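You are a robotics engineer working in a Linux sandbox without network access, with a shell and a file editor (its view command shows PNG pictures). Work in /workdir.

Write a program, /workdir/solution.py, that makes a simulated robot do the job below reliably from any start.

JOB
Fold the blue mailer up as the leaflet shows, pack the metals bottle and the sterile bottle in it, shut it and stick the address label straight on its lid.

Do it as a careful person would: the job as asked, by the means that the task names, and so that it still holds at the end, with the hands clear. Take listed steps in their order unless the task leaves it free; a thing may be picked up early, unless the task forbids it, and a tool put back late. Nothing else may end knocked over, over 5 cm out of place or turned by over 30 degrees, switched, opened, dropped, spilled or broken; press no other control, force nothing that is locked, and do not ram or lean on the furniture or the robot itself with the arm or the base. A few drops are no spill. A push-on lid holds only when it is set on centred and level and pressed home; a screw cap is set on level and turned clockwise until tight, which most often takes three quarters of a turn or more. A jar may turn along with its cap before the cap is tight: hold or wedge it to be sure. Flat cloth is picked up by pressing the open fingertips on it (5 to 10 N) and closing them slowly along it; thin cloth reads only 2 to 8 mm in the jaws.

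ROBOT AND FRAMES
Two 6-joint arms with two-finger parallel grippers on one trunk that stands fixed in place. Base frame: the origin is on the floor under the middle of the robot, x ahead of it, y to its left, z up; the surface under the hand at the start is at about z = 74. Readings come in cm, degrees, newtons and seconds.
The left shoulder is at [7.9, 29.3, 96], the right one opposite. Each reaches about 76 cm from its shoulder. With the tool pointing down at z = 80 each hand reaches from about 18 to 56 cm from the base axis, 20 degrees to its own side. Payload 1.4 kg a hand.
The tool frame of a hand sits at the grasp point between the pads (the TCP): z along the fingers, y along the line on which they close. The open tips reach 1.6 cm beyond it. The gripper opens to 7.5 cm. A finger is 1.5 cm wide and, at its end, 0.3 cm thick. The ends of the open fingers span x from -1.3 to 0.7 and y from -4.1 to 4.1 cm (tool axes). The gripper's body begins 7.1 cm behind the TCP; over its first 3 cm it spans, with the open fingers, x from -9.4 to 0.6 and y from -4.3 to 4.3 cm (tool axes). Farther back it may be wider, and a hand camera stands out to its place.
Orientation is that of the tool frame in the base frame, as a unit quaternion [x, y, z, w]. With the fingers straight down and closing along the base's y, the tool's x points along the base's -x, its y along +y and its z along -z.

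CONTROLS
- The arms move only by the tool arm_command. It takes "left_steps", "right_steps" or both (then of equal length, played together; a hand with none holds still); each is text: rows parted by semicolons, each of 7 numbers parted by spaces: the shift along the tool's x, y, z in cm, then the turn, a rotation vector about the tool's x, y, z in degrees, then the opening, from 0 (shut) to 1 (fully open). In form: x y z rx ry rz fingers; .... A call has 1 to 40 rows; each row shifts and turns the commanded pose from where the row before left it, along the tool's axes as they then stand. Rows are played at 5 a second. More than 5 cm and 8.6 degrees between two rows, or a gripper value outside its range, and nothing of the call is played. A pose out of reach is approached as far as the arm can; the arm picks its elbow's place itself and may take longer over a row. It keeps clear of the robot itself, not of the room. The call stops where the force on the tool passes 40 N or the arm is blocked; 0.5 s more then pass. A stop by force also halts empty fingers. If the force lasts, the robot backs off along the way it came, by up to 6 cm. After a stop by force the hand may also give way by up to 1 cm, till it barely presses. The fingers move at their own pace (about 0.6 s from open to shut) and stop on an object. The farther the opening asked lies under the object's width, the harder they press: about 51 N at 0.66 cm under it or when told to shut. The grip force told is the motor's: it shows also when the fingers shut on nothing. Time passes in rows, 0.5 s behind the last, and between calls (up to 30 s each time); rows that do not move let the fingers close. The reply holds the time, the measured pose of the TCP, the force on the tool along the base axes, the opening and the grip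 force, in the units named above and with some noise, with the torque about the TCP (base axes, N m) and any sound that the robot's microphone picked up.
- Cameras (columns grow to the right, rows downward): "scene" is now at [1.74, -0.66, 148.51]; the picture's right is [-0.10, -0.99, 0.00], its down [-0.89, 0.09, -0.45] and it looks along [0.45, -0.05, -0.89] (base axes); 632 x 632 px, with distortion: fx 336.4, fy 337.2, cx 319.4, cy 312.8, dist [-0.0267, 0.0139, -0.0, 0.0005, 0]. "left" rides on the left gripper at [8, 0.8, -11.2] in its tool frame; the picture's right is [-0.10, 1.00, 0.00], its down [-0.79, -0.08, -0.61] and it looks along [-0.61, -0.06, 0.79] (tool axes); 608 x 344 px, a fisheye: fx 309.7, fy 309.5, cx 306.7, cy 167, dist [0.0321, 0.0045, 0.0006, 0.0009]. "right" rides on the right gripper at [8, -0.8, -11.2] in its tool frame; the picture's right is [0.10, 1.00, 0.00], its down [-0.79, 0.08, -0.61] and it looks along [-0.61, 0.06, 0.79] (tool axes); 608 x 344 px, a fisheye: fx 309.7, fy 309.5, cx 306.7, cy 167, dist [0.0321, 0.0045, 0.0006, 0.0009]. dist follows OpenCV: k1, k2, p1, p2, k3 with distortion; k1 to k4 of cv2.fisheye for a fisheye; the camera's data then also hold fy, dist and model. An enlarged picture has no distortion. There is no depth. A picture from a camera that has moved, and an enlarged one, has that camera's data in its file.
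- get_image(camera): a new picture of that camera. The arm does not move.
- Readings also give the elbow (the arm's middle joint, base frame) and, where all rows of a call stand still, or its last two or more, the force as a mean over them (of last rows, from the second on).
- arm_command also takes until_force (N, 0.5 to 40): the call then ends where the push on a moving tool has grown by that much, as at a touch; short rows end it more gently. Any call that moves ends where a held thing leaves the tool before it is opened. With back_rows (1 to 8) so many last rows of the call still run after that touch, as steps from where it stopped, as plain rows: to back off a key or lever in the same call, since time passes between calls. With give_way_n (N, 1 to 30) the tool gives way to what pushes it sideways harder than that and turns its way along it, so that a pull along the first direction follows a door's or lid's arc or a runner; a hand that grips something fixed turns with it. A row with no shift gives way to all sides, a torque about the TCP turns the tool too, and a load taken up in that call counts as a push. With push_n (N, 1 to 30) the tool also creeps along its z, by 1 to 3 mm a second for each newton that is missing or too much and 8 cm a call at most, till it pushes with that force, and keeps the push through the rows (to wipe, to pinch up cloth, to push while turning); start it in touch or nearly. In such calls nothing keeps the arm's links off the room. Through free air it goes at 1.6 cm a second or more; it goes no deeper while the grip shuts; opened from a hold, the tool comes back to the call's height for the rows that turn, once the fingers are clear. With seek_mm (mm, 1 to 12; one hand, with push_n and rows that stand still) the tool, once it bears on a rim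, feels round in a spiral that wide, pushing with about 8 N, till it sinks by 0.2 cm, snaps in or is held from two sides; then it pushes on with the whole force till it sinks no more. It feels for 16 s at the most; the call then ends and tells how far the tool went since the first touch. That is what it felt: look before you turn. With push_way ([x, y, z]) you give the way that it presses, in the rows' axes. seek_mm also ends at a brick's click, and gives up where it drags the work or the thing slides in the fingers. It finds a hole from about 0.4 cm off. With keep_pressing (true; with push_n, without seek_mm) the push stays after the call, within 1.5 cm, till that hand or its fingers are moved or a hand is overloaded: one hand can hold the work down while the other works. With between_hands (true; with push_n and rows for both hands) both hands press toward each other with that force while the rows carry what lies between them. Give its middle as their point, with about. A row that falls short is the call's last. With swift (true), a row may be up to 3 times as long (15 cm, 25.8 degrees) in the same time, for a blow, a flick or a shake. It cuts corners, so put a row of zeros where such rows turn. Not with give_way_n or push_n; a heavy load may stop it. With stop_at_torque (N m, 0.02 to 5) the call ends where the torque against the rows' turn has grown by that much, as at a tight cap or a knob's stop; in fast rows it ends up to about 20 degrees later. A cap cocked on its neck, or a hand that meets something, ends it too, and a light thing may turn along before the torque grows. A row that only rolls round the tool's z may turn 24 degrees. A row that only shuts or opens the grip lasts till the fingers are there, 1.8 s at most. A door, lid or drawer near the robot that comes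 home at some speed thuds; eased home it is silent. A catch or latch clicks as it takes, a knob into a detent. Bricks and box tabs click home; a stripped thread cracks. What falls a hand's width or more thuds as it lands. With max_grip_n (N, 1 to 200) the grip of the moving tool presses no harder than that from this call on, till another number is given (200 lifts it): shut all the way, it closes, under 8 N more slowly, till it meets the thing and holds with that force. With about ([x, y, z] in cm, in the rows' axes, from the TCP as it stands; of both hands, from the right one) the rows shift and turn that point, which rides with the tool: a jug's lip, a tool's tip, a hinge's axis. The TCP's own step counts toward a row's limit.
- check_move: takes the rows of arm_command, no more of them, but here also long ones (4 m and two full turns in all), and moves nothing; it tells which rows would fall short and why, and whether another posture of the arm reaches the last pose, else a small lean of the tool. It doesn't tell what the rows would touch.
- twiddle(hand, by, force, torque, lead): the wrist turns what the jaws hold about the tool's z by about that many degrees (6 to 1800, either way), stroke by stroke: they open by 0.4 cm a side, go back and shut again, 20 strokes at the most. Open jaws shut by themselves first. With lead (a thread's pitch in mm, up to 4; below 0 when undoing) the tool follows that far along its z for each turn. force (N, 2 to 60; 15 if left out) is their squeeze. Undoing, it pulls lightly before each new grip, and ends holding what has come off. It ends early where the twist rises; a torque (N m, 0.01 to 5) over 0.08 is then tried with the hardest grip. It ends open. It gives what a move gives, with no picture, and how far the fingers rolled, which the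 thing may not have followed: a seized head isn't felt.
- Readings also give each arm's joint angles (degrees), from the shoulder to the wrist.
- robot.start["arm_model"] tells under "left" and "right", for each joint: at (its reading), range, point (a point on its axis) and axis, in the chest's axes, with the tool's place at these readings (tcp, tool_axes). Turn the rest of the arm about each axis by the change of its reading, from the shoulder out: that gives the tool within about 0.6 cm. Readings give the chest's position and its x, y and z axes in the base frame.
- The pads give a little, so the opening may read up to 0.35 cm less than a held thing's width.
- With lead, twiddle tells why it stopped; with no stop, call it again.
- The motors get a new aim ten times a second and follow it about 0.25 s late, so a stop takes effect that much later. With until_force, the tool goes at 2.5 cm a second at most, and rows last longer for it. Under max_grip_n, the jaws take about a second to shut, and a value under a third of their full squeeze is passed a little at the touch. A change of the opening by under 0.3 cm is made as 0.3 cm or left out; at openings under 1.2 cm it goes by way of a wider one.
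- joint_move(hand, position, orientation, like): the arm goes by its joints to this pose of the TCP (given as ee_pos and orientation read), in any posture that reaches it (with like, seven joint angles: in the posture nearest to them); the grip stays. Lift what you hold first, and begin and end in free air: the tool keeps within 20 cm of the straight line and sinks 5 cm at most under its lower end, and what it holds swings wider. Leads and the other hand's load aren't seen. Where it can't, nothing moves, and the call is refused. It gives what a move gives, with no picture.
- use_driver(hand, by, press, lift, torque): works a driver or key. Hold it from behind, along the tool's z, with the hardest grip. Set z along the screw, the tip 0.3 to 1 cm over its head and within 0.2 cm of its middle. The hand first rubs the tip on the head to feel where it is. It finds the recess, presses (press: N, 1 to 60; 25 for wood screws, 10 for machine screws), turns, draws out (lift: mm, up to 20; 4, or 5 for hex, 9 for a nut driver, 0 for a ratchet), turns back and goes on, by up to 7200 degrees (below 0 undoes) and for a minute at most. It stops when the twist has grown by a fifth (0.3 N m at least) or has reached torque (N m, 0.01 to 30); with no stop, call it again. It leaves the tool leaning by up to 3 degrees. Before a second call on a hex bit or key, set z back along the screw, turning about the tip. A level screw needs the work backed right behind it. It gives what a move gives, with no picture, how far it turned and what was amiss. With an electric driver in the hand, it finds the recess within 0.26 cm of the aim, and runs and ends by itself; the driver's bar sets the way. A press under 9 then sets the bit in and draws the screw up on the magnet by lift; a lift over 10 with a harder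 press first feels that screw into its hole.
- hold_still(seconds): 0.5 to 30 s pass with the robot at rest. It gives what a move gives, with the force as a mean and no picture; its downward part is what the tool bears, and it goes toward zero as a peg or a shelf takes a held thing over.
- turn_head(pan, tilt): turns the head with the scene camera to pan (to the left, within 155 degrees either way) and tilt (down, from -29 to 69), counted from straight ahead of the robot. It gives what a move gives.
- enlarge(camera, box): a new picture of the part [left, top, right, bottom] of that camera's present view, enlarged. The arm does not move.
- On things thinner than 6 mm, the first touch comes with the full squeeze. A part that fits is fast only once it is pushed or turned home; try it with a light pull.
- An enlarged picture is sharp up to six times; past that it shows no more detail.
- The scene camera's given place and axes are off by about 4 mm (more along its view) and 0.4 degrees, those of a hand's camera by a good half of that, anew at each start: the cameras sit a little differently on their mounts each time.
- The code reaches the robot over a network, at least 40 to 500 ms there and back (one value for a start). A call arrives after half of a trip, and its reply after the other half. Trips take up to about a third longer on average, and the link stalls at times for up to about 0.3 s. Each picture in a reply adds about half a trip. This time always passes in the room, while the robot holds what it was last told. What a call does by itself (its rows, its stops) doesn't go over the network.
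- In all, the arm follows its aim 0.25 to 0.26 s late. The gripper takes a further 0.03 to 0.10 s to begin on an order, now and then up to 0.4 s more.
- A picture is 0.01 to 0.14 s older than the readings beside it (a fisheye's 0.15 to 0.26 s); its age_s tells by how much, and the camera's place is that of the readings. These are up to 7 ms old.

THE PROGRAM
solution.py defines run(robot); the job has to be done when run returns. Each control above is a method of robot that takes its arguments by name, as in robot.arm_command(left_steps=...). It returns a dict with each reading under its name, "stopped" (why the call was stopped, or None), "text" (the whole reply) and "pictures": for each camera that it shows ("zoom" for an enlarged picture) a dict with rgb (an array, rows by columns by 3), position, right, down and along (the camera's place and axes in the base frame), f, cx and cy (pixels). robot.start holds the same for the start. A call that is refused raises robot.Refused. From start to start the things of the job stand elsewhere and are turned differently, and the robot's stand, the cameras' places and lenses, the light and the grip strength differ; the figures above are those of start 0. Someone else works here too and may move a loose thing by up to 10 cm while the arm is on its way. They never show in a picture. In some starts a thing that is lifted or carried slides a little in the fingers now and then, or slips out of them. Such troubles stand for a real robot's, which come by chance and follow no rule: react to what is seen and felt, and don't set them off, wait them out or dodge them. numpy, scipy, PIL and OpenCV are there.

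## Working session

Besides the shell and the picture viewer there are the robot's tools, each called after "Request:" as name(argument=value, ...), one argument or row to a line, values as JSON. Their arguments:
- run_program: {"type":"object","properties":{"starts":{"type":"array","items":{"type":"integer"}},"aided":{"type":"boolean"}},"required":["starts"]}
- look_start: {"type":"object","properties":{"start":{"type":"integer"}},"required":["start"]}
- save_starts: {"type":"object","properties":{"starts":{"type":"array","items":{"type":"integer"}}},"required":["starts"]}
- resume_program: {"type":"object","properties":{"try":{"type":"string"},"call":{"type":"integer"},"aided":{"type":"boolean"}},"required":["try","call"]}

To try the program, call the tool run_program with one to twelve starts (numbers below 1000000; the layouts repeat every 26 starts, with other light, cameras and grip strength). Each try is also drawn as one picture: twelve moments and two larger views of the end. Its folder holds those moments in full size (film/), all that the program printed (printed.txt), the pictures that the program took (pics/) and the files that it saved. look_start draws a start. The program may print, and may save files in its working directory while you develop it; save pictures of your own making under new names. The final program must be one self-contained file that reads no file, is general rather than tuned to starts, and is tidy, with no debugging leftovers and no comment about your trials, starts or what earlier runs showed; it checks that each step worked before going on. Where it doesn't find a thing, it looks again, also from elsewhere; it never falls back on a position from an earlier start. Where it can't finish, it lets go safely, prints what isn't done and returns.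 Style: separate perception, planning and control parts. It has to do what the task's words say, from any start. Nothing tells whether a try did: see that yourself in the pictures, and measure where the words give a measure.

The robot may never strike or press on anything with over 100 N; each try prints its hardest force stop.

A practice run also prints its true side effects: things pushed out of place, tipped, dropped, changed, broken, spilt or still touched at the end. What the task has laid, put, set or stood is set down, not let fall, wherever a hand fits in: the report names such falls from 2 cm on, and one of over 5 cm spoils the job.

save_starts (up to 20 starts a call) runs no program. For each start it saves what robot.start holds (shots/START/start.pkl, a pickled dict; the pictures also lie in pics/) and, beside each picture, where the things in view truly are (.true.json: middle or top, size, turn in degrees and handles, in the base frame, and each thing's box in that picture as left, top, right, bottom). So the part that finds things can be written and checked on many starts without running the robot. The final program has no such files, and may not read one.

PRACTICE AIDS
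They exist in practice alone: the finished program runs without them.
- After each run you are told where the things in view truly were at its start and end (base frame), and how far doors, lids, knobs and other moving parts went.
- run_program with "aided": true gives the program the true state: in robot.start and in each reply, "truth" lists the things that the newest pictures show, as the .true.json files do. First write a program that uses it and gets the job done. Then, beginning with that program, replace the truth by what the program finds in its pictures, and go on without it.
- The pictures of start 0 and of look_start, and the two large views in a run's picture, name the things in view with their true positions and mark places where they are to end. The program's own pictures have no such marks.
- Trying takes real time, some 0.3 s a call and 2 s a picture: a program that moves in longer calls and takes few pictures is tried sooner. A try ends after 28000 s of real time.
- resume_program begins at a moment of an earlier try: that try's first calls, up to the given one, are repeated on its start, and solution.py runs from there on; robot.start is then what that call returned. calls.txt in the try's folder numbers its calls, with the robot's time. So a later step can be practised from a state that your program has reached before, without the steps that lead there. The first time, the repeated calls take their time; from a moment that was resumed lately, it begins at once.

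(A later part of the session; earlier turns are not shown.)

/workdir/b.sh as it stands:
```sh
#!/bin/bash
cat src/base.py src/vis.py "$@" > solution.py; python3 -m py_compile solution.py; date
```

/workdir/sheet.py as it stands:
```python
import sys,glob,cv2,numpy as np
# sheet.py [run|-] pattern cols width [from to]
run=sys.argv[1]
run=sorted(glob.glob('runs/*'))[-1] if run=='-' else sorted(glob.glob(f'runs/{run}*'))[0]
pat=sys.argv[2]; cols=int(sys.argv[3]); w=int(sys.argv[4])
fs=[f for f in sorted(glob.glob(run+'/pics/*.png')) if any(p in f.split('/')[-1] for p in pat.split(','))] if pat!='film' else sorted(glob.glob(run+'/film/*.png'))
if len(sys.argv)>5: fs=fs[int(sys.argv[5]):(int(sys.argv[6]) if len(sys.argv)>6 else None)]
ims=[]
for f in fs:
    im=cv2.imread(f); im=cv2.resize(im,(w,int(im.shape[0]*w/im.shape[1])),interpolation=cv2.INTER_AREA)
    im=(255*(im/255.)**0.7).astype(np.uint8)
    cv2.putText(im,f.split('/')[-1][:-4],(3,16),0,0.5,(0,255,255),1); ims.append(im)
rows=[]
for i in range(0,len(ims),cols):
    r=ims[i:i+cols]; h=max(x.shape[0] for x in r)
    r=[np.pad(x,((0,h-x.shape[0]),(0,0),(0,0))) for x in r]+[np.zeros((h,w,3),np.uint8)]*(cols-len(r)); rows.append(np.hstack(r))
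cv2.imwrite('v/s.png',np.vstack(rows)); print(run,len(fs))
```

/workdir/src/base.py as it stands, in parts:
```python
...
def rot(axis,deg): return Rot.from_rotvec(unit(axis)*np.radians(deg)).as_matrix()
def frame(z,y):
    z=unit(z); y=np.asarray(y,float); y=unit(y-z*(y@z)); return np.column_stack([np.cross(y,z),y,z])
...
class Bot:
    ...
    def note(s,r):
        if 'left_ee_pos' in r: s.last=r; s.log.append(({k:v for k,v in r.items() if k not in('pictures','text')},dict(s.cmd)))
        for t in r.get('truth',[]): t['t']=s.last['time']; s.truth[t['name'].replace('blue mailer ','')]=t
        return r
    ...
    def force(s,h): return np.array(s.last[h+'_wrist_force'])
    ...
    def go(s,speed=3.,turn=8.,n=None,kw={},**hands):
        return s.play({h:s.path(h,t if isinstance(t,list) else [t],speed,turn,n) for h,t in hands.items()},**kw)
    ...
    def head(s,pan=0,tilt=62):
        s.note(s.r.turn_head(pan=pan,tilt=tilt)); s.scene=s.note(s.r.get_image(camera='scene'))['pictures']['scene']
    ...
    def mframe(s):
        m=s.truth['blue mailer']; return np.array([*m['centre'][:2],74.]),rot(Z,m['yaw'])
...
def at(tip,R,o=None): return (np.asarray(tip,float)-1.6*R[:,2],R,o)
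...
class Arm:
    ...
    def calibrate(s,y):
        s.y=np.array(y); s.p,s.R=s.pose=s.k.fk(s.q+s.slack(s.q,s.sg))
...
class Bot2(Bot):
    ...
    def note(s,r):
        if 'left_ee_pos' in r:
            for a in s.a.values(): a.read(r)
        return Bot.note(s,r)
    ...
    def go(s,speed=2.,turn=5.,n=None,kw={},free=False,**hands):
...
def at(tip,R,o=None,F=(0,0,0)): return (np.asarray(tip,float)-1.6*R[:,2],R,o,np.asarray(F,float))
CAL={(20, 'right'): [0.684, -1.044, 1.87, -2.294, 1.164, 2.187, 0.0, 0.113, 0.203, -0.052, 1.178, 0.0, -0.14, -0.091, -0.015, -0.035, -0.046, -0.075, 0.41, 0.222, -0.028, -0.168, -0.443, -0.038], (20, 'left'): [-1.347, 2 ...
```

Request:
run_program(
  starts=[20],
  aided=true,
)

```text
start 20: the program ran to its end; ended at 102 s after 29 calls; force stops 0; side effects: kit mailer is still touched; picture: runs/015_start20/film.png
truly, at the start (base frame, cm): blue mailer middle [37.1, 5.7, 74.1], turned -92.0 degrees; metals bottle middle [34.9, 36.2, 75.7], turned 122.0 degrees; blue mailer inside top [37.5, 5.6, 74.2], turned -92.0 degrees; sterile bottle middle [55.1, 32.0, 75.7], turned -4.0 degrees; address label middle [40.3, -43.4, 81.5], turned -75.0 degrees; blue mailer left inner wall middle [37.8, 23.2, 74.1], turned to 0.0 degrees (shut 90.0, open 0.0); blue mailer left wall top middle [37.7, 20.5, 74.1], turned to 0.0 degrees (shut 90.0, open 0.0); blue mailer right front ear middle [29.1, -5.7, 74.1], turned to -0.0 degrees (shut 90.0, open 0.0); blue mailer left front ear middle [29.9, 17.6, 74.1], turned to -0.0 degrees (shut 90.0, open 0.0); blue mailer left outer wall middle [37.6, 17.8, 74.1], turned to 0.0 degrees (shut 90.0, open 0.0); blue mailer right outer wall middle [36.7, -6.4, 74.1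], turned to 0.0 degrees (shut 90.0, open 0.0); blue mailer right wall top middle [36.6, -9.2, 74.1], turned to 0.0 degrees (shut 90.0, open 0.0); blue mailer right inner wall middle [36.5, -11.8, 74.1], turned to 0.0 degrees (shut 90.0, open 0.0); blue mailer left back ear middle [45.2, 17.0, 74.1], turned to 0.0 degrees (shut 90.0, open 0.0); blue mailer front wall middle [29.4, 5.9, 74.1], turned to 0.0 degrees (shut 90.0, open 0.0); blue mailer right back ear middle [44.3, -6.2, 74.1], turned to 0.0 degrees (shut 90.0, open 0.0)
truly, at the end (base frame, cm): blue mailer middle [37.1, 5.7, 74.1], turned -92.0 degrees; metals bottle middle [34.9, 36.2, 75.7], turned 122.0 degrees; blue mailer inside top [37.5, 5.7, 74.2], turned -92.0 degrees; sterile bottle middle [55.1, 32.0, 75.7], turned -4.0 degrees; address label middle [40.3, -43.4, 81.5], turned -75.0 degrees; blue mailer right inner wall middle [36.5, -11.8, 74.1], turned to -0.0 degrees (shut 90.0, open 0.0); blue mailer right wall top middle [36.6, -9.1, 74.1], turned to -0.0 degrees (shut 90.0, open 0.0); blue mailer left outer wall middle [37.6, 17.8, 74.1], turned to 0.0 degrees (shut 90.0, open 0.0); blue mailer right outer wall middle [36.7, -6.4, 74.1], turned to 0.0 degrees (shut 90.0, open 0.0); blue mailer left wall top middle [37.7, 20.5, 74.1], turned to -0.0 degrees (shut 90.0, open 0.0); blue mailer back wall middle [44.9, 5.4, 74.1], turned to 0.0 degrees (shut 90.0, open 0.0); blue mailer left back ear middle [45.2, 17.0, 74.1], turned to 0.0 degrees (shut 90.0, open 0.0); blue mailer front wall middle [29.4, 6.0, 74.1], turned to 0.0 degrees (shut 90.0, open 0.0); blue mailer left front ear middle [29.9, 17.6, 74.1], turned to 0.0 degrees (shut 90.0, open 0.0); blue mailer right front ear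 middle [29.1, -5.7, 74.1], turned to -0.0 degrees (shut 90.0, open 0.0); blue mailer right back ear middle [44.3, -6.2, 74.1], turned to 0.0 degrees (shut 90.0, open 0.0)
truly, parts that move: blue mailer left inner wall turns from 90 (shut) to 0 (open) degrees: 0 at the start, 0 to 0 on the way, -0 at the end; blue mailer left wall top turns from 90 (shut) to 0 (open) degrees: 0 at the start, 0 to 0 on the way, -0 at the end; blue mailer right front ear turns from 90 (shut) to 0 (open) degrees: -0 at the start, -0 to -0 on the way, -0 at the end; blue mailer left front ear turns from 90 (shut) to 0 (open) degrees: -0 at the start, -0 to -0 on the way, 0 at the end; blue mailer left outer wall turns from 90 (shut) to 0 (open) degrees: 0 at the start, 0 to 0 on the way, 0 at the end; blue mailer right outer wall turns from 90 (shut) to 0 (open) degrees: 0 at the start, 0 to 0 on the way, 0 at the end; blue mailer right wall top turns from 90 (shut) to 0 (open) degrees: 0 at the start, 0 to 0 on the way, -0 at the end; blue mailer right inner wall turns from 90 (shut) to 0 (open) degrees: 0 at the start, 0 to 0 on the way, -0 at the end
l err [-0.09  0.19 -0.39] [-0.1  0.5  0.1 -0.2  0.8  0.2] [ 1.4 -1.4 16.5]
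down [21.1  -0.02  0.14] [-0.4 -0.6  5.7] [0.0, -0.0, -0.0] [37.1, 5.7] 0
in [19.84 -0.24  0.17] [-4.  -8.8  2.8] [0.0, -0.0, -0.0] [37.1, 5.7] 0
up [18.82 -0.04  0.62] [ 0.3 -1.2 -2.3] [0.0, -0.0, -0.0] [37.1, 5.7] 0
up [17.93  0.58  1.8 ] [ 0.3  0.  -2.6] [0.0, -0.0, -0.0] [37.1, 5.7] 0
up [17.71  0.42  3.14] [-0.1 -0.6 -2. ] [0.0, -0.0, -0.0] [37.1, 5.7] 0
up [17.32  0.3   4.66] [ 0.7 -0.1 -2. ] [0.0, -0.0, -0.0] [37.1, 5.7] 0
up [15.97  0.19  5.6 ] [-3.8 -2.9  0.6] [0.0, -0.0, -0.0] [37.1, 5.7] 0
push [13.52  0.    5.1 ] [-3.6 -2.7  0.4] [0.0, -0.0, -0.0] [37.1, 5.7] 0
push [11.96 -0.02  3.59] [-2.2 -2.5  1.2] [0.0, -0.0, -0.0] [37.1, 5.7] 0
push [9.6  0.04 3.04] [-3.6 -2.9  0.7] [0.0, -0.0, -0.0] [37.1, 5.7] 0
  rel [18.1  -0.1   1.96] [ 2.7  2.1 -0.9] [0.0, -0.0, -0.0] [37.1, 5.7] 0
   later [0.0, -0.0, -0.0]
push [ 8.12 -0.06  2.55] [-3.7 -3.6  1.8] [0.0, -0.0, -0.0] [37.1, 5.7] 0
  rel [18.14 -0.09  1.84] [ 3.9  1.4 -1. ] [0.0, -0.0, -0.0] [37.1, 5.7] 0
   later [0.0, -0.0, -0.0]
push [7.03 0.04 1.58] [-4.3 -1.7  0.5] [0.0, -0.0, -0.0] [37.1, 5.7] 0
  rel [18.18 -0.09  1.84] [ 3.9  1.7 -1.4] [0.0, -0.0, -0.0] [37.1, 5.7] 0
   later [0.0, -0.0, -0.0]
   later [0.0, -0.0, -0.0]
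```

```bash
cd /workdir; python3 sheet.py - zoom 5 320
```

```text
runs/015_start20 5
```

View /workdir/v/s.png

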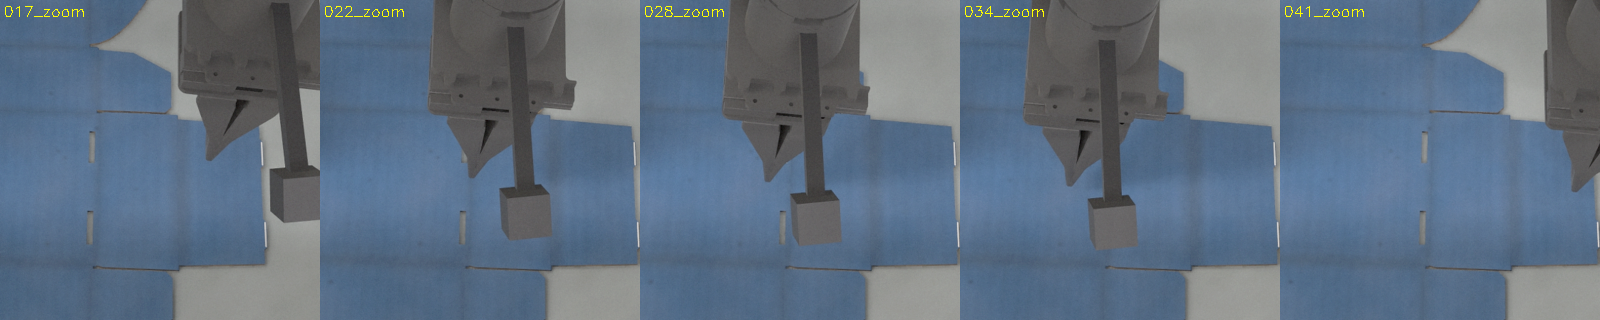

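```bash
cd /workdir; cat > exp/e7.py <<'E'
def run(robot):
    b=Bot2(robot); b.head(0,62)
    for h in b.a: b.a[h].calibrate(CAL[20,h])
    c,M=b.mframe(); W=lambda u,v,w:c+M@np.array([u,v,w]); U,V=M[:,0],M[:,1]; L=lambda p:M.T@(p-c)
    RL=frame(-Z+0.5*U,-U); R=frame(-Z-.1*U,-U)
    b.go(left=at(W(-8,0,12),RL,0),right=at(W(21,0,12),R,0),free=True)
    b.go(left=at(W(-5,0,1),RL,0),right=at(W(21,0,1),R,0),free=True)
    b.go(left=[at(W(-5,0,.1),RL,0),at(W(-5,0,.1),RL,0,-18*Z)],speed=.3)
    A=lambda:[b.truth.get('right '+k,{}).get('now') for k in('outer wall','inner wall')]
    for th,ph,f,sp in [(6,0,6,.25),(0,0,6,.1),(0,0,3,.1),(-8,0,6,.1),(-8,0,3,.25),(-15,0,6,.25),(-15,0,3,.1),(6,0,3,.1),(-8,10,5,.15),(-8,-10,5,.15),(6,10,5,.15),(6,-10,5,.15)]:
        R=rot(U,ph)@rot(V,th)@frame(-Z,-U)
        T=lambda u,w,fu=0,fz=0: at(W(u,0,w),R,0,fu*U+fz*Z)
        b.go(right=T(21.2,1),free=True)
        b.go(right=[T(21,0),T(21,0,0,-1.5)],speed=.3)
        b.go(right=[T(20.2,0,-1.5,-1.5),T(20.1,0,-f,-1.5)],speed=.2); s='%d %d f%d sp%.2f %s %s %s'%(th,ph,f,sp,L(b.a['right'].tip)[[0,2]],b.force('right'),A())
        if th in(6,-15) and not ph and f==6: b.note(robot.enlarge(camera='right',box=[250,90,350,160]))
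        for w in (.3,1.2):
            b.go(right=T(20.1,w,-f),speed=sp); s+=' | %s %s'%(L(b.a['right'].tip)[[0,2]],A())
        print(s); b.go(right=T(21.2,1.5))
E
./b.sh exp/e7.py
```

```text
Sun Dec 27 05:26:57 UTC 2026
```

Request:
run_program(
  starts=[20],
  aided=true,
)

```text
start 20: the program ran to its end; ended at 140 s after 79 calls; force stops 0; side effects: kit mailer is still touched; picture: runs/016_start20/film.png
truly, at the start (base frame, cm): blue mailer middle [37.1, 5.7, 74.1], turned -92.0 degrees; metals bottle middle [34.9, 36.2, 75.7], turned 122.0 degrees; blue mailer inside top [37.5, 5.6, 74.2], turned -92.0 degrees; sterile bottle middle [55.1, 32.0, 75.7], turned -4.0 degrees; address label middle [40.3, -43.4, 81.5], turned -75.0 degrees; blue mailer left inner wall middle [37.8, 23.2, 74.1], turned to 0.0 degrees (shut 90.0, open 0.0); blue mailer left wall top middle [37.7, 20.5, 74.1], turned to 0.0 degrees (shut 90.0, open 0.0); blue mailer right front ear middle [29.1, -5.7, 74.1], turned to -0.0 degrees (shut 90.0, open 0.0); blue mailer left front ear middle [29.9, 17.6, 74.1], turned to -0.0 degrees (shut 90.0, open 0.0); blue mailer left outer wall middle [37.6, 17.8, 74.1], turned to 0.0 degrees (shut 90.0, open 0.0); blue mailer right outer wall middle [36.7, -6.4, 74.1], turned to 0.0 degrees (shut 90.0, open 0.0); blue mailer right wall top middle [36.6, -9.2, 74.1], turned to 0.0 degrees (shut 90.0, open 0.0); blue mailer right inner wall middle [36.5, -11.8, 74.1], turned to 0.0 degrees (shut 90.0, open 0.0); blue mailer left back ear middle [45.2, 17.0, 74.1], turned to 0.0 degrees (shut 90.0, open 0.0); blue mailer front wall middle [29.4, 5.9, 74.1], turned to 0.0 degrees (shut 90.0, open 0.0); blue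 mailer right back ear middle [44.3, -6.2, 74.1], turned to 0.0 degrees (shut 90.0, open 0.0)
truly, at the end (base frame, cm): blue mailer middle [37.1, 5.8, 74.1], turned -92.0 degrees; metals bottle middle [34.9, 36.2, 75.7], turned 122.0 degrees; blue mailer inside top [37.5, 5.8, 74.2], turned -92.0 degrees; sterile bottle middle [55.1, 32.0, 75.7], turned -4.0 degrees; address label middle [40.3, -43.4, 81.5], turned -75.0 degrees; blue mailer right inner wall middle [36.5, -11.7, 74.2], turned to 1.1 degrees (shut 90.0, open 0.0); blue mailer left outer wall middle [37.5, 17.9, 74.1], turned to 0.2 degrees (shut 90.0, open 0.0); blue mailer right wall top middle [36.6, -9.0, 74.1], turned to 1.0 degrees (shut 90.0, open 0.0); blue mailer left wall top middle [37.6, 20.7, 74.1], turned to -0.0 degrees (shut 90.0, open 0.0); blue mailer back wall middle [44.9, 5.6, 74.1], turned to 0.0 degrees (shut 90.0, open 0.0); blue mailer left back ear middle [45.2, 17.2, 74.1], turned to 0.0 degrees (shut 90.0, open 0.0); blue mailer front wall middle [29.4, 6.1, 74.1], turned to 0.2 degrees (shut 90.0, open 0.0); blue mailer left front ear middle [29.9, 17.7, 74.1], turned to 0.0 degrees (shut 90.0, open 0.0); blue mailer right outer wall middle [36.7, -6.3, 74.1], turned to 0.1 degrees (shut 90.0, open 0.0); blue mailer left inner wall middle [37.7, 23.3, 74.1], turned to -0.0 degrees (shut 90.0, open 0.0); blue mailer right back ear middle [44.4, -6.1, 74.1], turned to 0.0 degrees (shut 90.0, open 0.0)
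truly, parts that move: blue mailer left inner wall turns from 90 (shut) to 0 (open) degrees: 0 at the start, 0 to 0 on the way, -0 at the end; blue mailer left wall top turns from 90 (shut) to 0 (open) degrees: 0 at the start, 0 to 0 on the way, -0 at the end; blue mailer right front ear turns from 90 (shut) to 0 (open) degrees: -0 at the start, -0 to -0 on the way, 0 at the end; blue mailer left front ear turns from 90 (shut) to 0 (open) degrees: -0 at the start, -0 to -0 on the way, 0 at the end; blue mailer left outer wall turns from 90 (shut) to 0 (open) degrees: 0 at the start, 0 to 0.2 on the way, 0.2 at the end; blue mailer right outer wall turns from 90 (shut) to 0 (open) degrees: 0 at the start, 0 to 5.4 on the way, 0.1 at the end; blue mailer right wall top turns from 90 (shut) to 0 (open) degrees: 0 at the start, 0 to 6.7 on the way, 1 at the end; blue mailer right inner wall turns from 90 (shut) to 0 (open) degrees: 0 at the start, 0 to 6.9 on the way, 1.1 at the end
6 0 f6 sp0.25 [19.86  0.18] [-1.8 -7.   4.6] [0.0, 0.0] | [19.73  0.2 ] [0.1, 0.0] | [18.12  1.6 ] [0.0, -0.0]
0 0 f6 sp0.10 [19.85  0.16] [-4.8 -7.5  3.2] [-0.0, -0.0] | [19.76  0.19] [0.0, 0.5] | [18.14  1.64] [-0.0, 0.9]
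0 0 f3 sp0.10 [19.96  0.15] [-3.6 -6.4  3.4] [-0.0, 0.9] | [19.93  0.22] [0.8, 0.9] | [19.8   1.18] [4.3, 2.4]
-8 0 f6 sp0.10 [19.91  0.15] [-3.1 -7.8  3.3] [-0.0, 1.3] | [19.92  0.19] [-0.0, 1.4] | [19.75  1.1 ] [-0.0, 6.9]
-8 0 f3 sp0.25 [20.01  0.18] [-2.2 -4.5  4.4] [0.3, 0.6] | [20.    0.16] [0.4, 0.6] | [19.88  0.97] [3.5, 2.0]
-15 0 f6 sp0.25 [19.94  0.2 ] [-1.8 -9.   3.5] [0.0, 1.5] | [19.96  0.25] [0.0, 1.9] | [19.74  1.01] [0.3, 6.1]
-15 0 f3 sp0.10 [20.   0.2] [-3.6 -6.   3.9] [0.2, 0.6] | [20.07  0.2 ] [0.2, 0.6] | [19.33  1.09] [0.5, 1.1]
6 0 f3 sp0.10 [20.26  0.15] [-3.5 -4.6  4.7] [0.5, 1.1] | [19.78  0.27] [1.4, 1.1] | [19.72  1.21] [5.4, 2.3]
-8 10 f5 sp0.15 [19.87  0.24] [-3.8 -7.4  4.6] [-0.0, 1.1] | [19.75  0.27] [0.0, 1.3] | [19.69  1.09] [2.7, 3.4]
-8 -10 f5 sp0.15 [19.85  0.32] [-3.3 -7.2  3.9] [-0.0, 1.2] | [19.76  0.3 ] [-0.0, 1.2] | [19.68  1.04] [2.4, 2.8]
6 10 f5 sp0.15 [19.78  0.25] [-1.5 -6.3  4.6] [-0.0, 1.6] | [19.66  0.37] [0.9, 1.6] | [19.59  1.07] [4.0, 2.5]
6 -10 f5 sp0.15 [19.72  0.29] [-2.8 -6.9  4.4] [0.0, 1.4] | [19.65  0.35] [0.6, 1.4] | [19.64  1.23] [3.5, 2.3]
```

```bash
cd /workdir; python3 sheet.py - zoom 2 500
```

```text
runs/016_start20 2
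```

View /workdir/v/s.png

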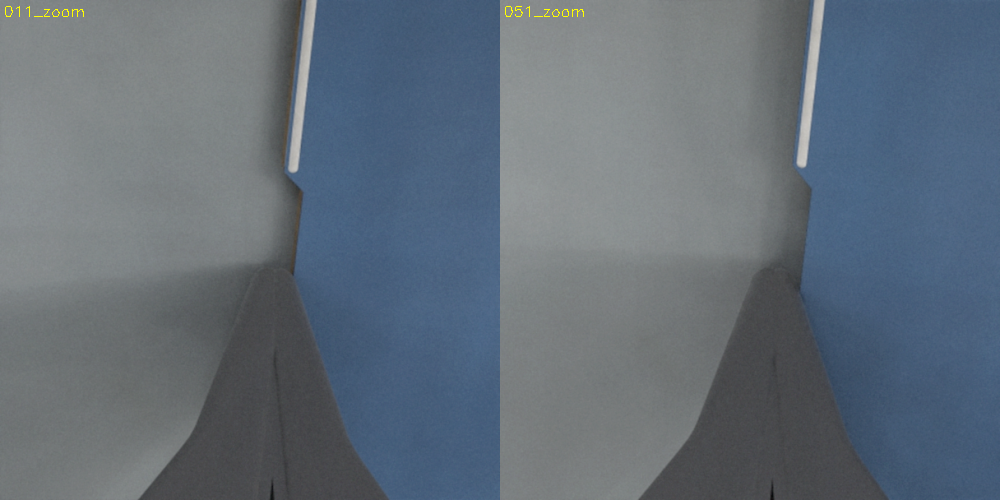

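```bash
cd /workdir && ls && ls runs exp src && cat b.sh && cat src/base.py
```

```text
__pycache__
b.sh
cal.txt
calres.pkl
exp
geo.py
lay.py
mont.py
pics
rect.py
runs
sheet.py
shots
solution.py
src
start0
t1.py
t2.py
t3.py
t4.py
t5.py
v
exp:
e1.py
e2.py
e3.py
e4.py
e5.py
e6.py
e7.py

runs:
003_start0
004_start19
005_start20
006_start20
007_start20
008_start20
009_start20
010_start20
011_start20
012_start20
012_start3
013_start13
013_start20
014_start13
014_start20
015_start20
016_start20

src:
base.py
vis.py
#!/bin/bash
cat src/base.py src/vis.py "$@" > solution.py; python3 -m py_compile solution.py; date
import numpy as np, cv2, time, pickle
from scipy.spatial.transform import Rotation as Rot
np.set_printoptions(precision=2,suppress=True,linewidth=160)
def unit(v):
    v=np.asarray(v,float); return v/np.linalg.norm(v)
def rot(axis,deg): return Rot.from_rotvec(unit(axis)*np.radians(deg)).as_matrix()
def frame(z,y):
    z=unit(z); y=np.asarray(y,float); y=unit(y-z*(y@z)); return np.column_stack([np.cross(y,z),y,z])
def rotvec(R): return np.degrees(Rot.from_matrix(R).as_rotvec())
DOWN=frame([0,0,-1],[0,1,0])
X,Y,Z=np.eye(3)
class Bot:
    def __init__(s,robot):
        s.r=robot; s.last=robot.start; s.truth={}; s.log=[]
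        s.cmd={h:s.meas(h) for h in('left','right')}
        s.op={h:min(1,robot.start[h+'_opening']/7.5) for h in('left','right')}
        s.note(robot.start)
    def note(s,r):
        if 'left_ee_pos' in r: s.last=r; s.log.append(({k:v for k,v in r.items() if k not in('pictures','text')},dict(s.cmd)))
        for t in r.get('truth',[]): t['t']=s.last['time']; s.truth[t['name'].replace('blue mailer ','')]=t
        return r
    def meas(s,h): return np.array(s.last[h+'_ee_pos']),Rot.from_quat(s.last[h+'_orientation']).as_matrix()
    def force(s,h): return np.array(s.last[h+'_wrist_force'])
    def path(s,h,targets,speed,turn,n=None):
        p,R=s.cmd[h]; o=s.op[h]; out=[]
        for t in targets:
            q,Q=np.asarray(t[0],float),t[1]; o2=t[2] if len(t)>2 and t[2] is not None else o
            rv=rotvec(R.T@Q)
            k=n or max(1,int(np.ceil(max(np.linalg.norm(q-p)/speed,np.linalg.norm(rv)/turn)-1e-6)))
            for i in range(1,k+1): out.append((p+(q-p)*i/k,R@Rot.from_rotvec(np.radians(rv)*i/k).as_matrix(),o+(o2-o)*i/k))
            p,R,o=q,Q,o2
        return out
    def play(s,paths,**kw):
        n=max(len(v) for v in paths.values()); c0=dict(s.cmd)
        for h,v in paths.items(): paths[h]=v+[v[-1]]*(n-len(v))
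        for a in range(0,n,40):
            args={}
            for h,v in paths.items():
                p,R=s.cmd[h]; rows=[]
                for q,Q,o in v[a:a+40]:
                    rows.append(' '.join('%.4f'%x for x in [*(R.T@(q-p)),*rotvec(R.T@Q),min(1,max(0,o))])); p,R=q,Q
                args[h+'_steps']=';'.join(rows); s.cmd[h]=(p,R); s.op[h]=o
            r=s.note(s.r.arm_command(**args,**kw))
            if r['stopped']:
                import re
                k=int(re.search(r'row (\d+)',r['stopped']).group(1))-1 if re.search(r'row (\d+)',r['stopped']) else 0
                if 'as much as was asked' not in r['stopped']: print('STOP',r['stopped'])
                for h,v in paths.items():
                    pa=(v[a+k-1] if a+k>0 else c0[h]); pb=v[a+k]; d=pb[0]-pa[0]; m=s.meas(h)
                    if 'lies on the row' in r['stopped']:
                        s.cmd[h]=(pb[0]+unit(d)*((m[0]-pb[0])@unit(d)) if np.linalg.norm(d)>1e-6 else pb[0],pb[1])
                    else: s.cmd[h]=m
                break
        return r
    def go(s,speed=3.,turn=8.,n=None,kw={},**hands):
        return s.play({h:s.path(h,t if isinstance(t,list) else [t],speed,turn,n) for h,t in hands.items()},**kw)
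    def show(s,tag='',hands=('left','right')):
        for h in hands:
            p,R=s.meas(h); q,Q=s.cmd[h]
            print(tag,'t=%.1f'%s.last['time'],h[0],p,'err',p-q,rotvec(R@Q.T).round(1),'F',s.force(h),'op',s.last[h+'_opening'])
    def angles(s,tag=''):
        ab=lambda k:''.join(w[0] for w in k.split()).upper()
        m=s.truth.get('blue mailer')
        print(tag,'t=%.1f'%s.last['time'],m['centre'],m['yaw'],m['tilt'],' '.join('%s=%.0f%s'%(ab(k),t['now'],'' if t['t']==s.last['time'] else '?') for k,t in sorted(s.truth.items()) if 'now' in t and abs(t['now'])>.6))
    def zoom(s,p,half=8.,cam=None):
        c=s.scene; d=np.asarray(p,float)-c['position']; z=d@c['along']
        u=c['cx']+c['f']*(d@c['right'])/z; v=c['cy']+c['f']*(d@c['down'])/z; w=half*c['f']/z
        return s.note(s.r.enlarge(camera='scene',box=[int(u-w),int(v-w),int(u-w)+int(2*w),int(v-w)+int(2*w)]))['pictures']['zoom']
    def head(s,pan=0,tilt=62):
        s.note(s.r.turn_head(pan=pan,tilt=tilt)); s.scene=s.note(s.r.get_image(camera='scene'))['pictures']['scene']
    def pic(s,cam): return s.note(s.r.get_image(camera=cam))['pictures'][cam]
    def mframe(s):
        m=s.truth['blue mailer']; return np.array([*m['centre'][:2],74.]),rot(Z,m['yaw'])
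    def save(s): pickle.dump(s.log,open('log.pkl','wb'))
    def tip(s,h):
        p,R=s.meas(h); return p+1.6*R[:,2]
    def settle(s,h,target,n=3,tol=.08,gain=.9):
        for i in range(n):
            p,R=s.meas(h); e=target[0]-p
            if np.linalg.norm(e)<tol: break
            q,Q=s.cmd[h]; s.go(n=2,**{h:(q+gain*e,Q)})
    def shift(s,h,d,speed=1.,**kw):
        p,R=s.cmd[h]; return s.go(speed=speed,kw=kw,**{h:(p+np.asarray(d,float),R)})
def at(tip,R,o=None): return (np.asarray(tip,float)-1.6*R[:,2],R,o)
class Kin:
    """Forward and inverse kinematics of one arm from the start's arm model."""
    def __init__(s,start,h):
        m=start['arm_model'][h]; k=[0,1,3,4,5,6]
        C=np.array(start['chest axes']).T; c=np.array(start['chest position'])
        s.q0=np.array(m['at'])[k]; s.lim=np.array(m['range'])[k]
        s.pt=np.array(m['point'])[k]@C.T+c; s.ax=np.array([unit(C@a) for a in np.array(m['axis'])[k]])
        s.p0=C@np.array(m['tcp'])+c; s.R0=Rot.from_matrix(C@np.array(m['tool_axes']).T).as_matrix()
        s.K=np.array([np.cross(np.eye(3),a) for a in s.ax]); s.K2=s.K@s.K
    def chain(s,q):
        a=np.radians(np.asarray(q)-s.q0); R=np.eye(3); t=np.zeros(3); P=[];A=[];T=[]
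        for i in range(6):
            P.append(R@s.pt[i]+t); A.append(R@s.ax[i])
            Q=np.eye(3)+np.sin(a[i])*s.K[i]+(1-np.cos(a[i]))*s.K2[i]
            t=t+R@(s.pt[i]-Q@s.pt[i]); R=R@Q; T.append((R,t))
        return R@s.p0+t,R@s.R0,np.array(P),np.array(A),T
    def fk(s,q): return s.chain(q)[:2]
    def jac(s,q):
        p,R,P,A,_=s.chain(q); return p,R,np.vstack([np.cross(A,p-P).T,A.T])
    def ik(s,p,R,q,it=40):
        q=np.array(q,float); w=np.array([1,1,1,15,15,15.])
        for i in range(it):
            a,B,J=s.jac(q); e=np.r_[p-a,Rot.from_matrix(R@B.T).as_rotvec()]*w
            if np.abs(e).max()<2e-3: break
            J=J*w[:,None]; d=np.degrees(np.linalg.solve(J.T@J+.05*np.eye(6),J.T@e))
            q=np.clip(q+d*min(1,25/np.abs(d).max()),s.lim[:,0],s.lim[:,1])
        return q,np.linalg.norm(e)
def joints(r,h): return np.array(r[h+'_joint angles'])[[0,1,3,4,5,6]]
KP=np.array([80,80,80,10,10,10.])
class Arm:
    def __init__(s,start,h):
        s.h=h; s.k=Kin(start,h); s.y=np.zeros(24); s.sg=np.zeros(6); s.read(start); s.qc=s.q.copy(); s.goal=s.q.copy(); s.F=np.zeros(3)
        s.up=np.array([.48,1.4,.7,.8,.82,.85]); s.dn=-np.array([.38,1.4,1.,.8,.85,.85]); s.sg=np.zeros(6)
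        s.op=min(1,start[h+'_opening']/7.5); s.pose=s.k.fk(s.q)
    def read(s,r):
        s.p=np.array(r[s.h+'_ee_pos']); s.R=Rot.from_quat(r[s.h+'_orientation']).as_matrix()
        s.q=s.k.ik(s.p,s.R,joints(r,s.h))[0]; s.f=np.array(r[s.h+'_wrist_force']); s.opening=r[s.h+'_opening']
        s.p,s.R=s.k.fk(s.q+s.slack(s.q,s.sg))
    def slack(s,q,sg): return true_q(s.y,q,gravity(s.k,q),sg)-q
    def calibrate(s,y):
        s.y=np.array(y); s.p,s.R=s.pose=s.k.fk(s.q+s.slack(s.q,s.sg))
    @property
    def tip(s): return s.p+1.6*s.R[:,2]
    def plan(s,way):
        """way: list of (p,R,o,F) a row -> commanded joints a row"""
        out=[]; warned=0; q=s.goal.copy(); qh=s.q.copy(); sg=s.sg.copy(); s.moved=np.zeros(6)
        for p,R,o,F in way:
            sl=s.slack(q,sg*.5); q,e=s.k.ik(p,R,q+sl); q=q-sl
            if e>.3 and not warned: warned=1; print('UNREACH',s.h,p,round(e,2),q.round(0))
            d=q-qh; m=np.abs(d)>.06; new=np.where(m,np.sign(d),sg); s.moved=np.where(new==sg,s.moved,0)+np.where(m,np.abs(d),0); sg=new; qh=np.where(m,q,qh)
            qc=q+np.where(sg>0,s.up,np.where(sg<0,s.dn,0))-.5*s.y[12:18]*sg
            if np.any(F):
                P,Q,J=s.k.jac(q); Jt=J[:3]+np.cross(J[3:].T,1.6*Q[:,2]).T
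                qc=qc+np.degrees(Jt.T@F/100/KP)
            out.append((np.clip(qc,s.k.lim[:,0]+.3,s.k.lim[:,1]-.3),o))
        s.goal=q; s.sg=sg; s.pose=(way[-1][0],way[-1][1]); s.F=way[-1][3]
        return out
    def learn(s,q0):
        e=s.qc-s.q; ok=(s.moved>.5)&(np.abs(s.q-q0)>.3)
        s.up=np.where(ok&(s.sg>0),s.up+.6*np.clip(e-s.up,-.6,.6),s.up); s.dn=np.where(ok&(s.sg<0),s.dn+.6*np.clip(e-s.dn,-.6,.6),s.dn)
class Bot2(Bot):
    def __init__(s,robot):
        s.a={h:Arm(robot.start,h) for h in('left','right')}
        Bot.__init__(s,robot)
    def note(s,r):
        if 'left_ee_pos' in r:
            for a in s.a.values(): a.read(r)
        return Bot.note(s,r)
    def way(s,h,targets,speed,turn,n,ease=True):
        a=s.a[h]; p,R=a.pose; o=a.op; F=a.F; out=[]
        for t in targets:
            q,Q=np.asarray(t[0],float),t[1]; o2=t[2] if len(t)>2 and t[2] is not None else o
            F2=np.asarray(t[3],float) if len(t)>3 else np.zeros(3)
            rv=rotvec(R.T@Q); ta,tb=p+1.6*R[:,2],q+1.6*Q[:,2]
            k=n or max(1,int(np.ceil(max(np.linalg.norm(q-p)/speed,np.linalg.norm(rv)/turn,np.linalg.norm(F2-F)/4)-1e-6)))
            for i in range(1,k+1):
                Ri=R@Rot.from_rotvec(np.radians(rv)*i/k).as_matrix()
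                out.append((ta+(tb-ta)*i/k-1.6*Ri[:,2],Ri,o+(o2-o)*i/k,F+(F2-F)*i/k))
            p,R,o,F=q,Q,o2,F2
        if ease and len(out)>1:
            A,B=out[-2],out[-1]; rv=Rot.from_matrix(A[1].T@B[1]).as_rotvec()
            big=max(np.linalg.norm(B[0]-A[0])/.35,np.degrees(np.linalg.norm(rv))/1.)
            fr=[.5,.8,.93,1] if big>3 else [.6,.88,1] if big>1.5 else [1]
            out[-1:]=[(A[0]+(B[0]-A[0])*t,A[1]@Rot.from_rotvec(rv*t).as_matrix(),B[2],B[3]) for t in fr]
        return out
    def go(s,speed=2.,turn=5.,n=None,kw={},free=False,**hands):
        paths={}; q0={h:s.a[h].q.copy() for h in hands}
        for h,t in hands.items():
            a=s.a[h]; pl=a.plan(s.way(h,t if isinstance(t,list) else [t],speed,turn,n))
            paths[h]=[(*a.k.fk(q),o) for q,o in pl]; a.qc=pl[-1][0]; a.op=pl[-1][1]
        n=max(len(v) for v in paths.values()); paths={h:v+[v[-1]]*(n-len(v)) for h,v in paths.items()}; out={h:[] for h in paths}
        for i in range(n):
            prev={h:(paths[h][i-1] if i else s.cmd[h]) for h in paths}
            k=max(int(np.ceil(max(np.linalg.norm(paths[h][i][0]-prev[h][0])/4.8,np.linalg.norm(rotvec(prev[h][1].T@paths[h][i][1]))/8.3,1))) for h in paths)
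            for h in paths:
                A,B=prev[h],paths[h][i]; rv=Rot.from_matrix(A[1].T@B[1]).as_rotvec()
                out[h]+=[(A[0]+(B[0]-A[0])*j/k,A[1]@Rot.from_rotvec(rv*j/k).as_matrix(),B[2]) for j in range(1,k+1)]
        r=s.play(out,**kw)
        if free:
            for h in hands: s.a[h].learn(q0[h])
        return r
    def fix(s,*hs,tol=.1):
        for i in range(3):
            t={h:(*s.a[h].pose,None,s.a[h].F) for h in hs if np.linalg.norm(s.a[h].p-s.a[h].pose[0])>tol}
            if not t: break
            s.go(n=2,free=True,**t)
    def err(s,h):
        a=s.a[h]; return '%s err %s %s'%(h[0],a.p-a.pose[0],(a.q-a.goal).round(1))
def at(tip,R,o=None,F=(0,0,0)): return (np.asarray(tip,float)-1.6*R[:,2],R,o,np.asarray(F,float))
CAL={(20, 'right'): [0.684, -1.044, 1.87, -2.294, 1.164, 2.187, 0.0, 0.113, 0.203, -0.052, 1.178, 0.0, -0.14, -0.091, -0.015, -0.035, -0.046, -0.075, 0.41, 0.222, -0.028, -0.168, -0.443, -0.038], (20, 'left'): [-1.347, 2.25, -3.169, 5.103, 0.668, 0.339, 0.0, -0.113, 0.13, 0.786, -0.522, 0.0, -0.295, -0.111, 0.028, -0.115, -0.048, -0.213, -0.129, 0.091, 0.028, 0.034, 0.096, -0.035], (13, 'right'): [-0.743, -1.089, 3.473, -3.486, -2.152, 3.605, -0.0, 0.204, 0.337, 0.169, 1.775, 0.0, -0.09, -0.064, -0.041, -0.047, 0.091, -0.113, 0.152, -0.017, -0.424, -0.098, 0.079, 0.023], (13, 'left'): [-0.316, 0.544, 0.2, -0.013, 1.227, 2.325, -0.0, 0.099, 0.213, 0.677, 0.327, 0.0, -0.163, -0.102, -0.017, -0.045, 0.003, -0.081, -0.127, -0.007, 0.167, -0.045, -0.494, -0.018]}
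```

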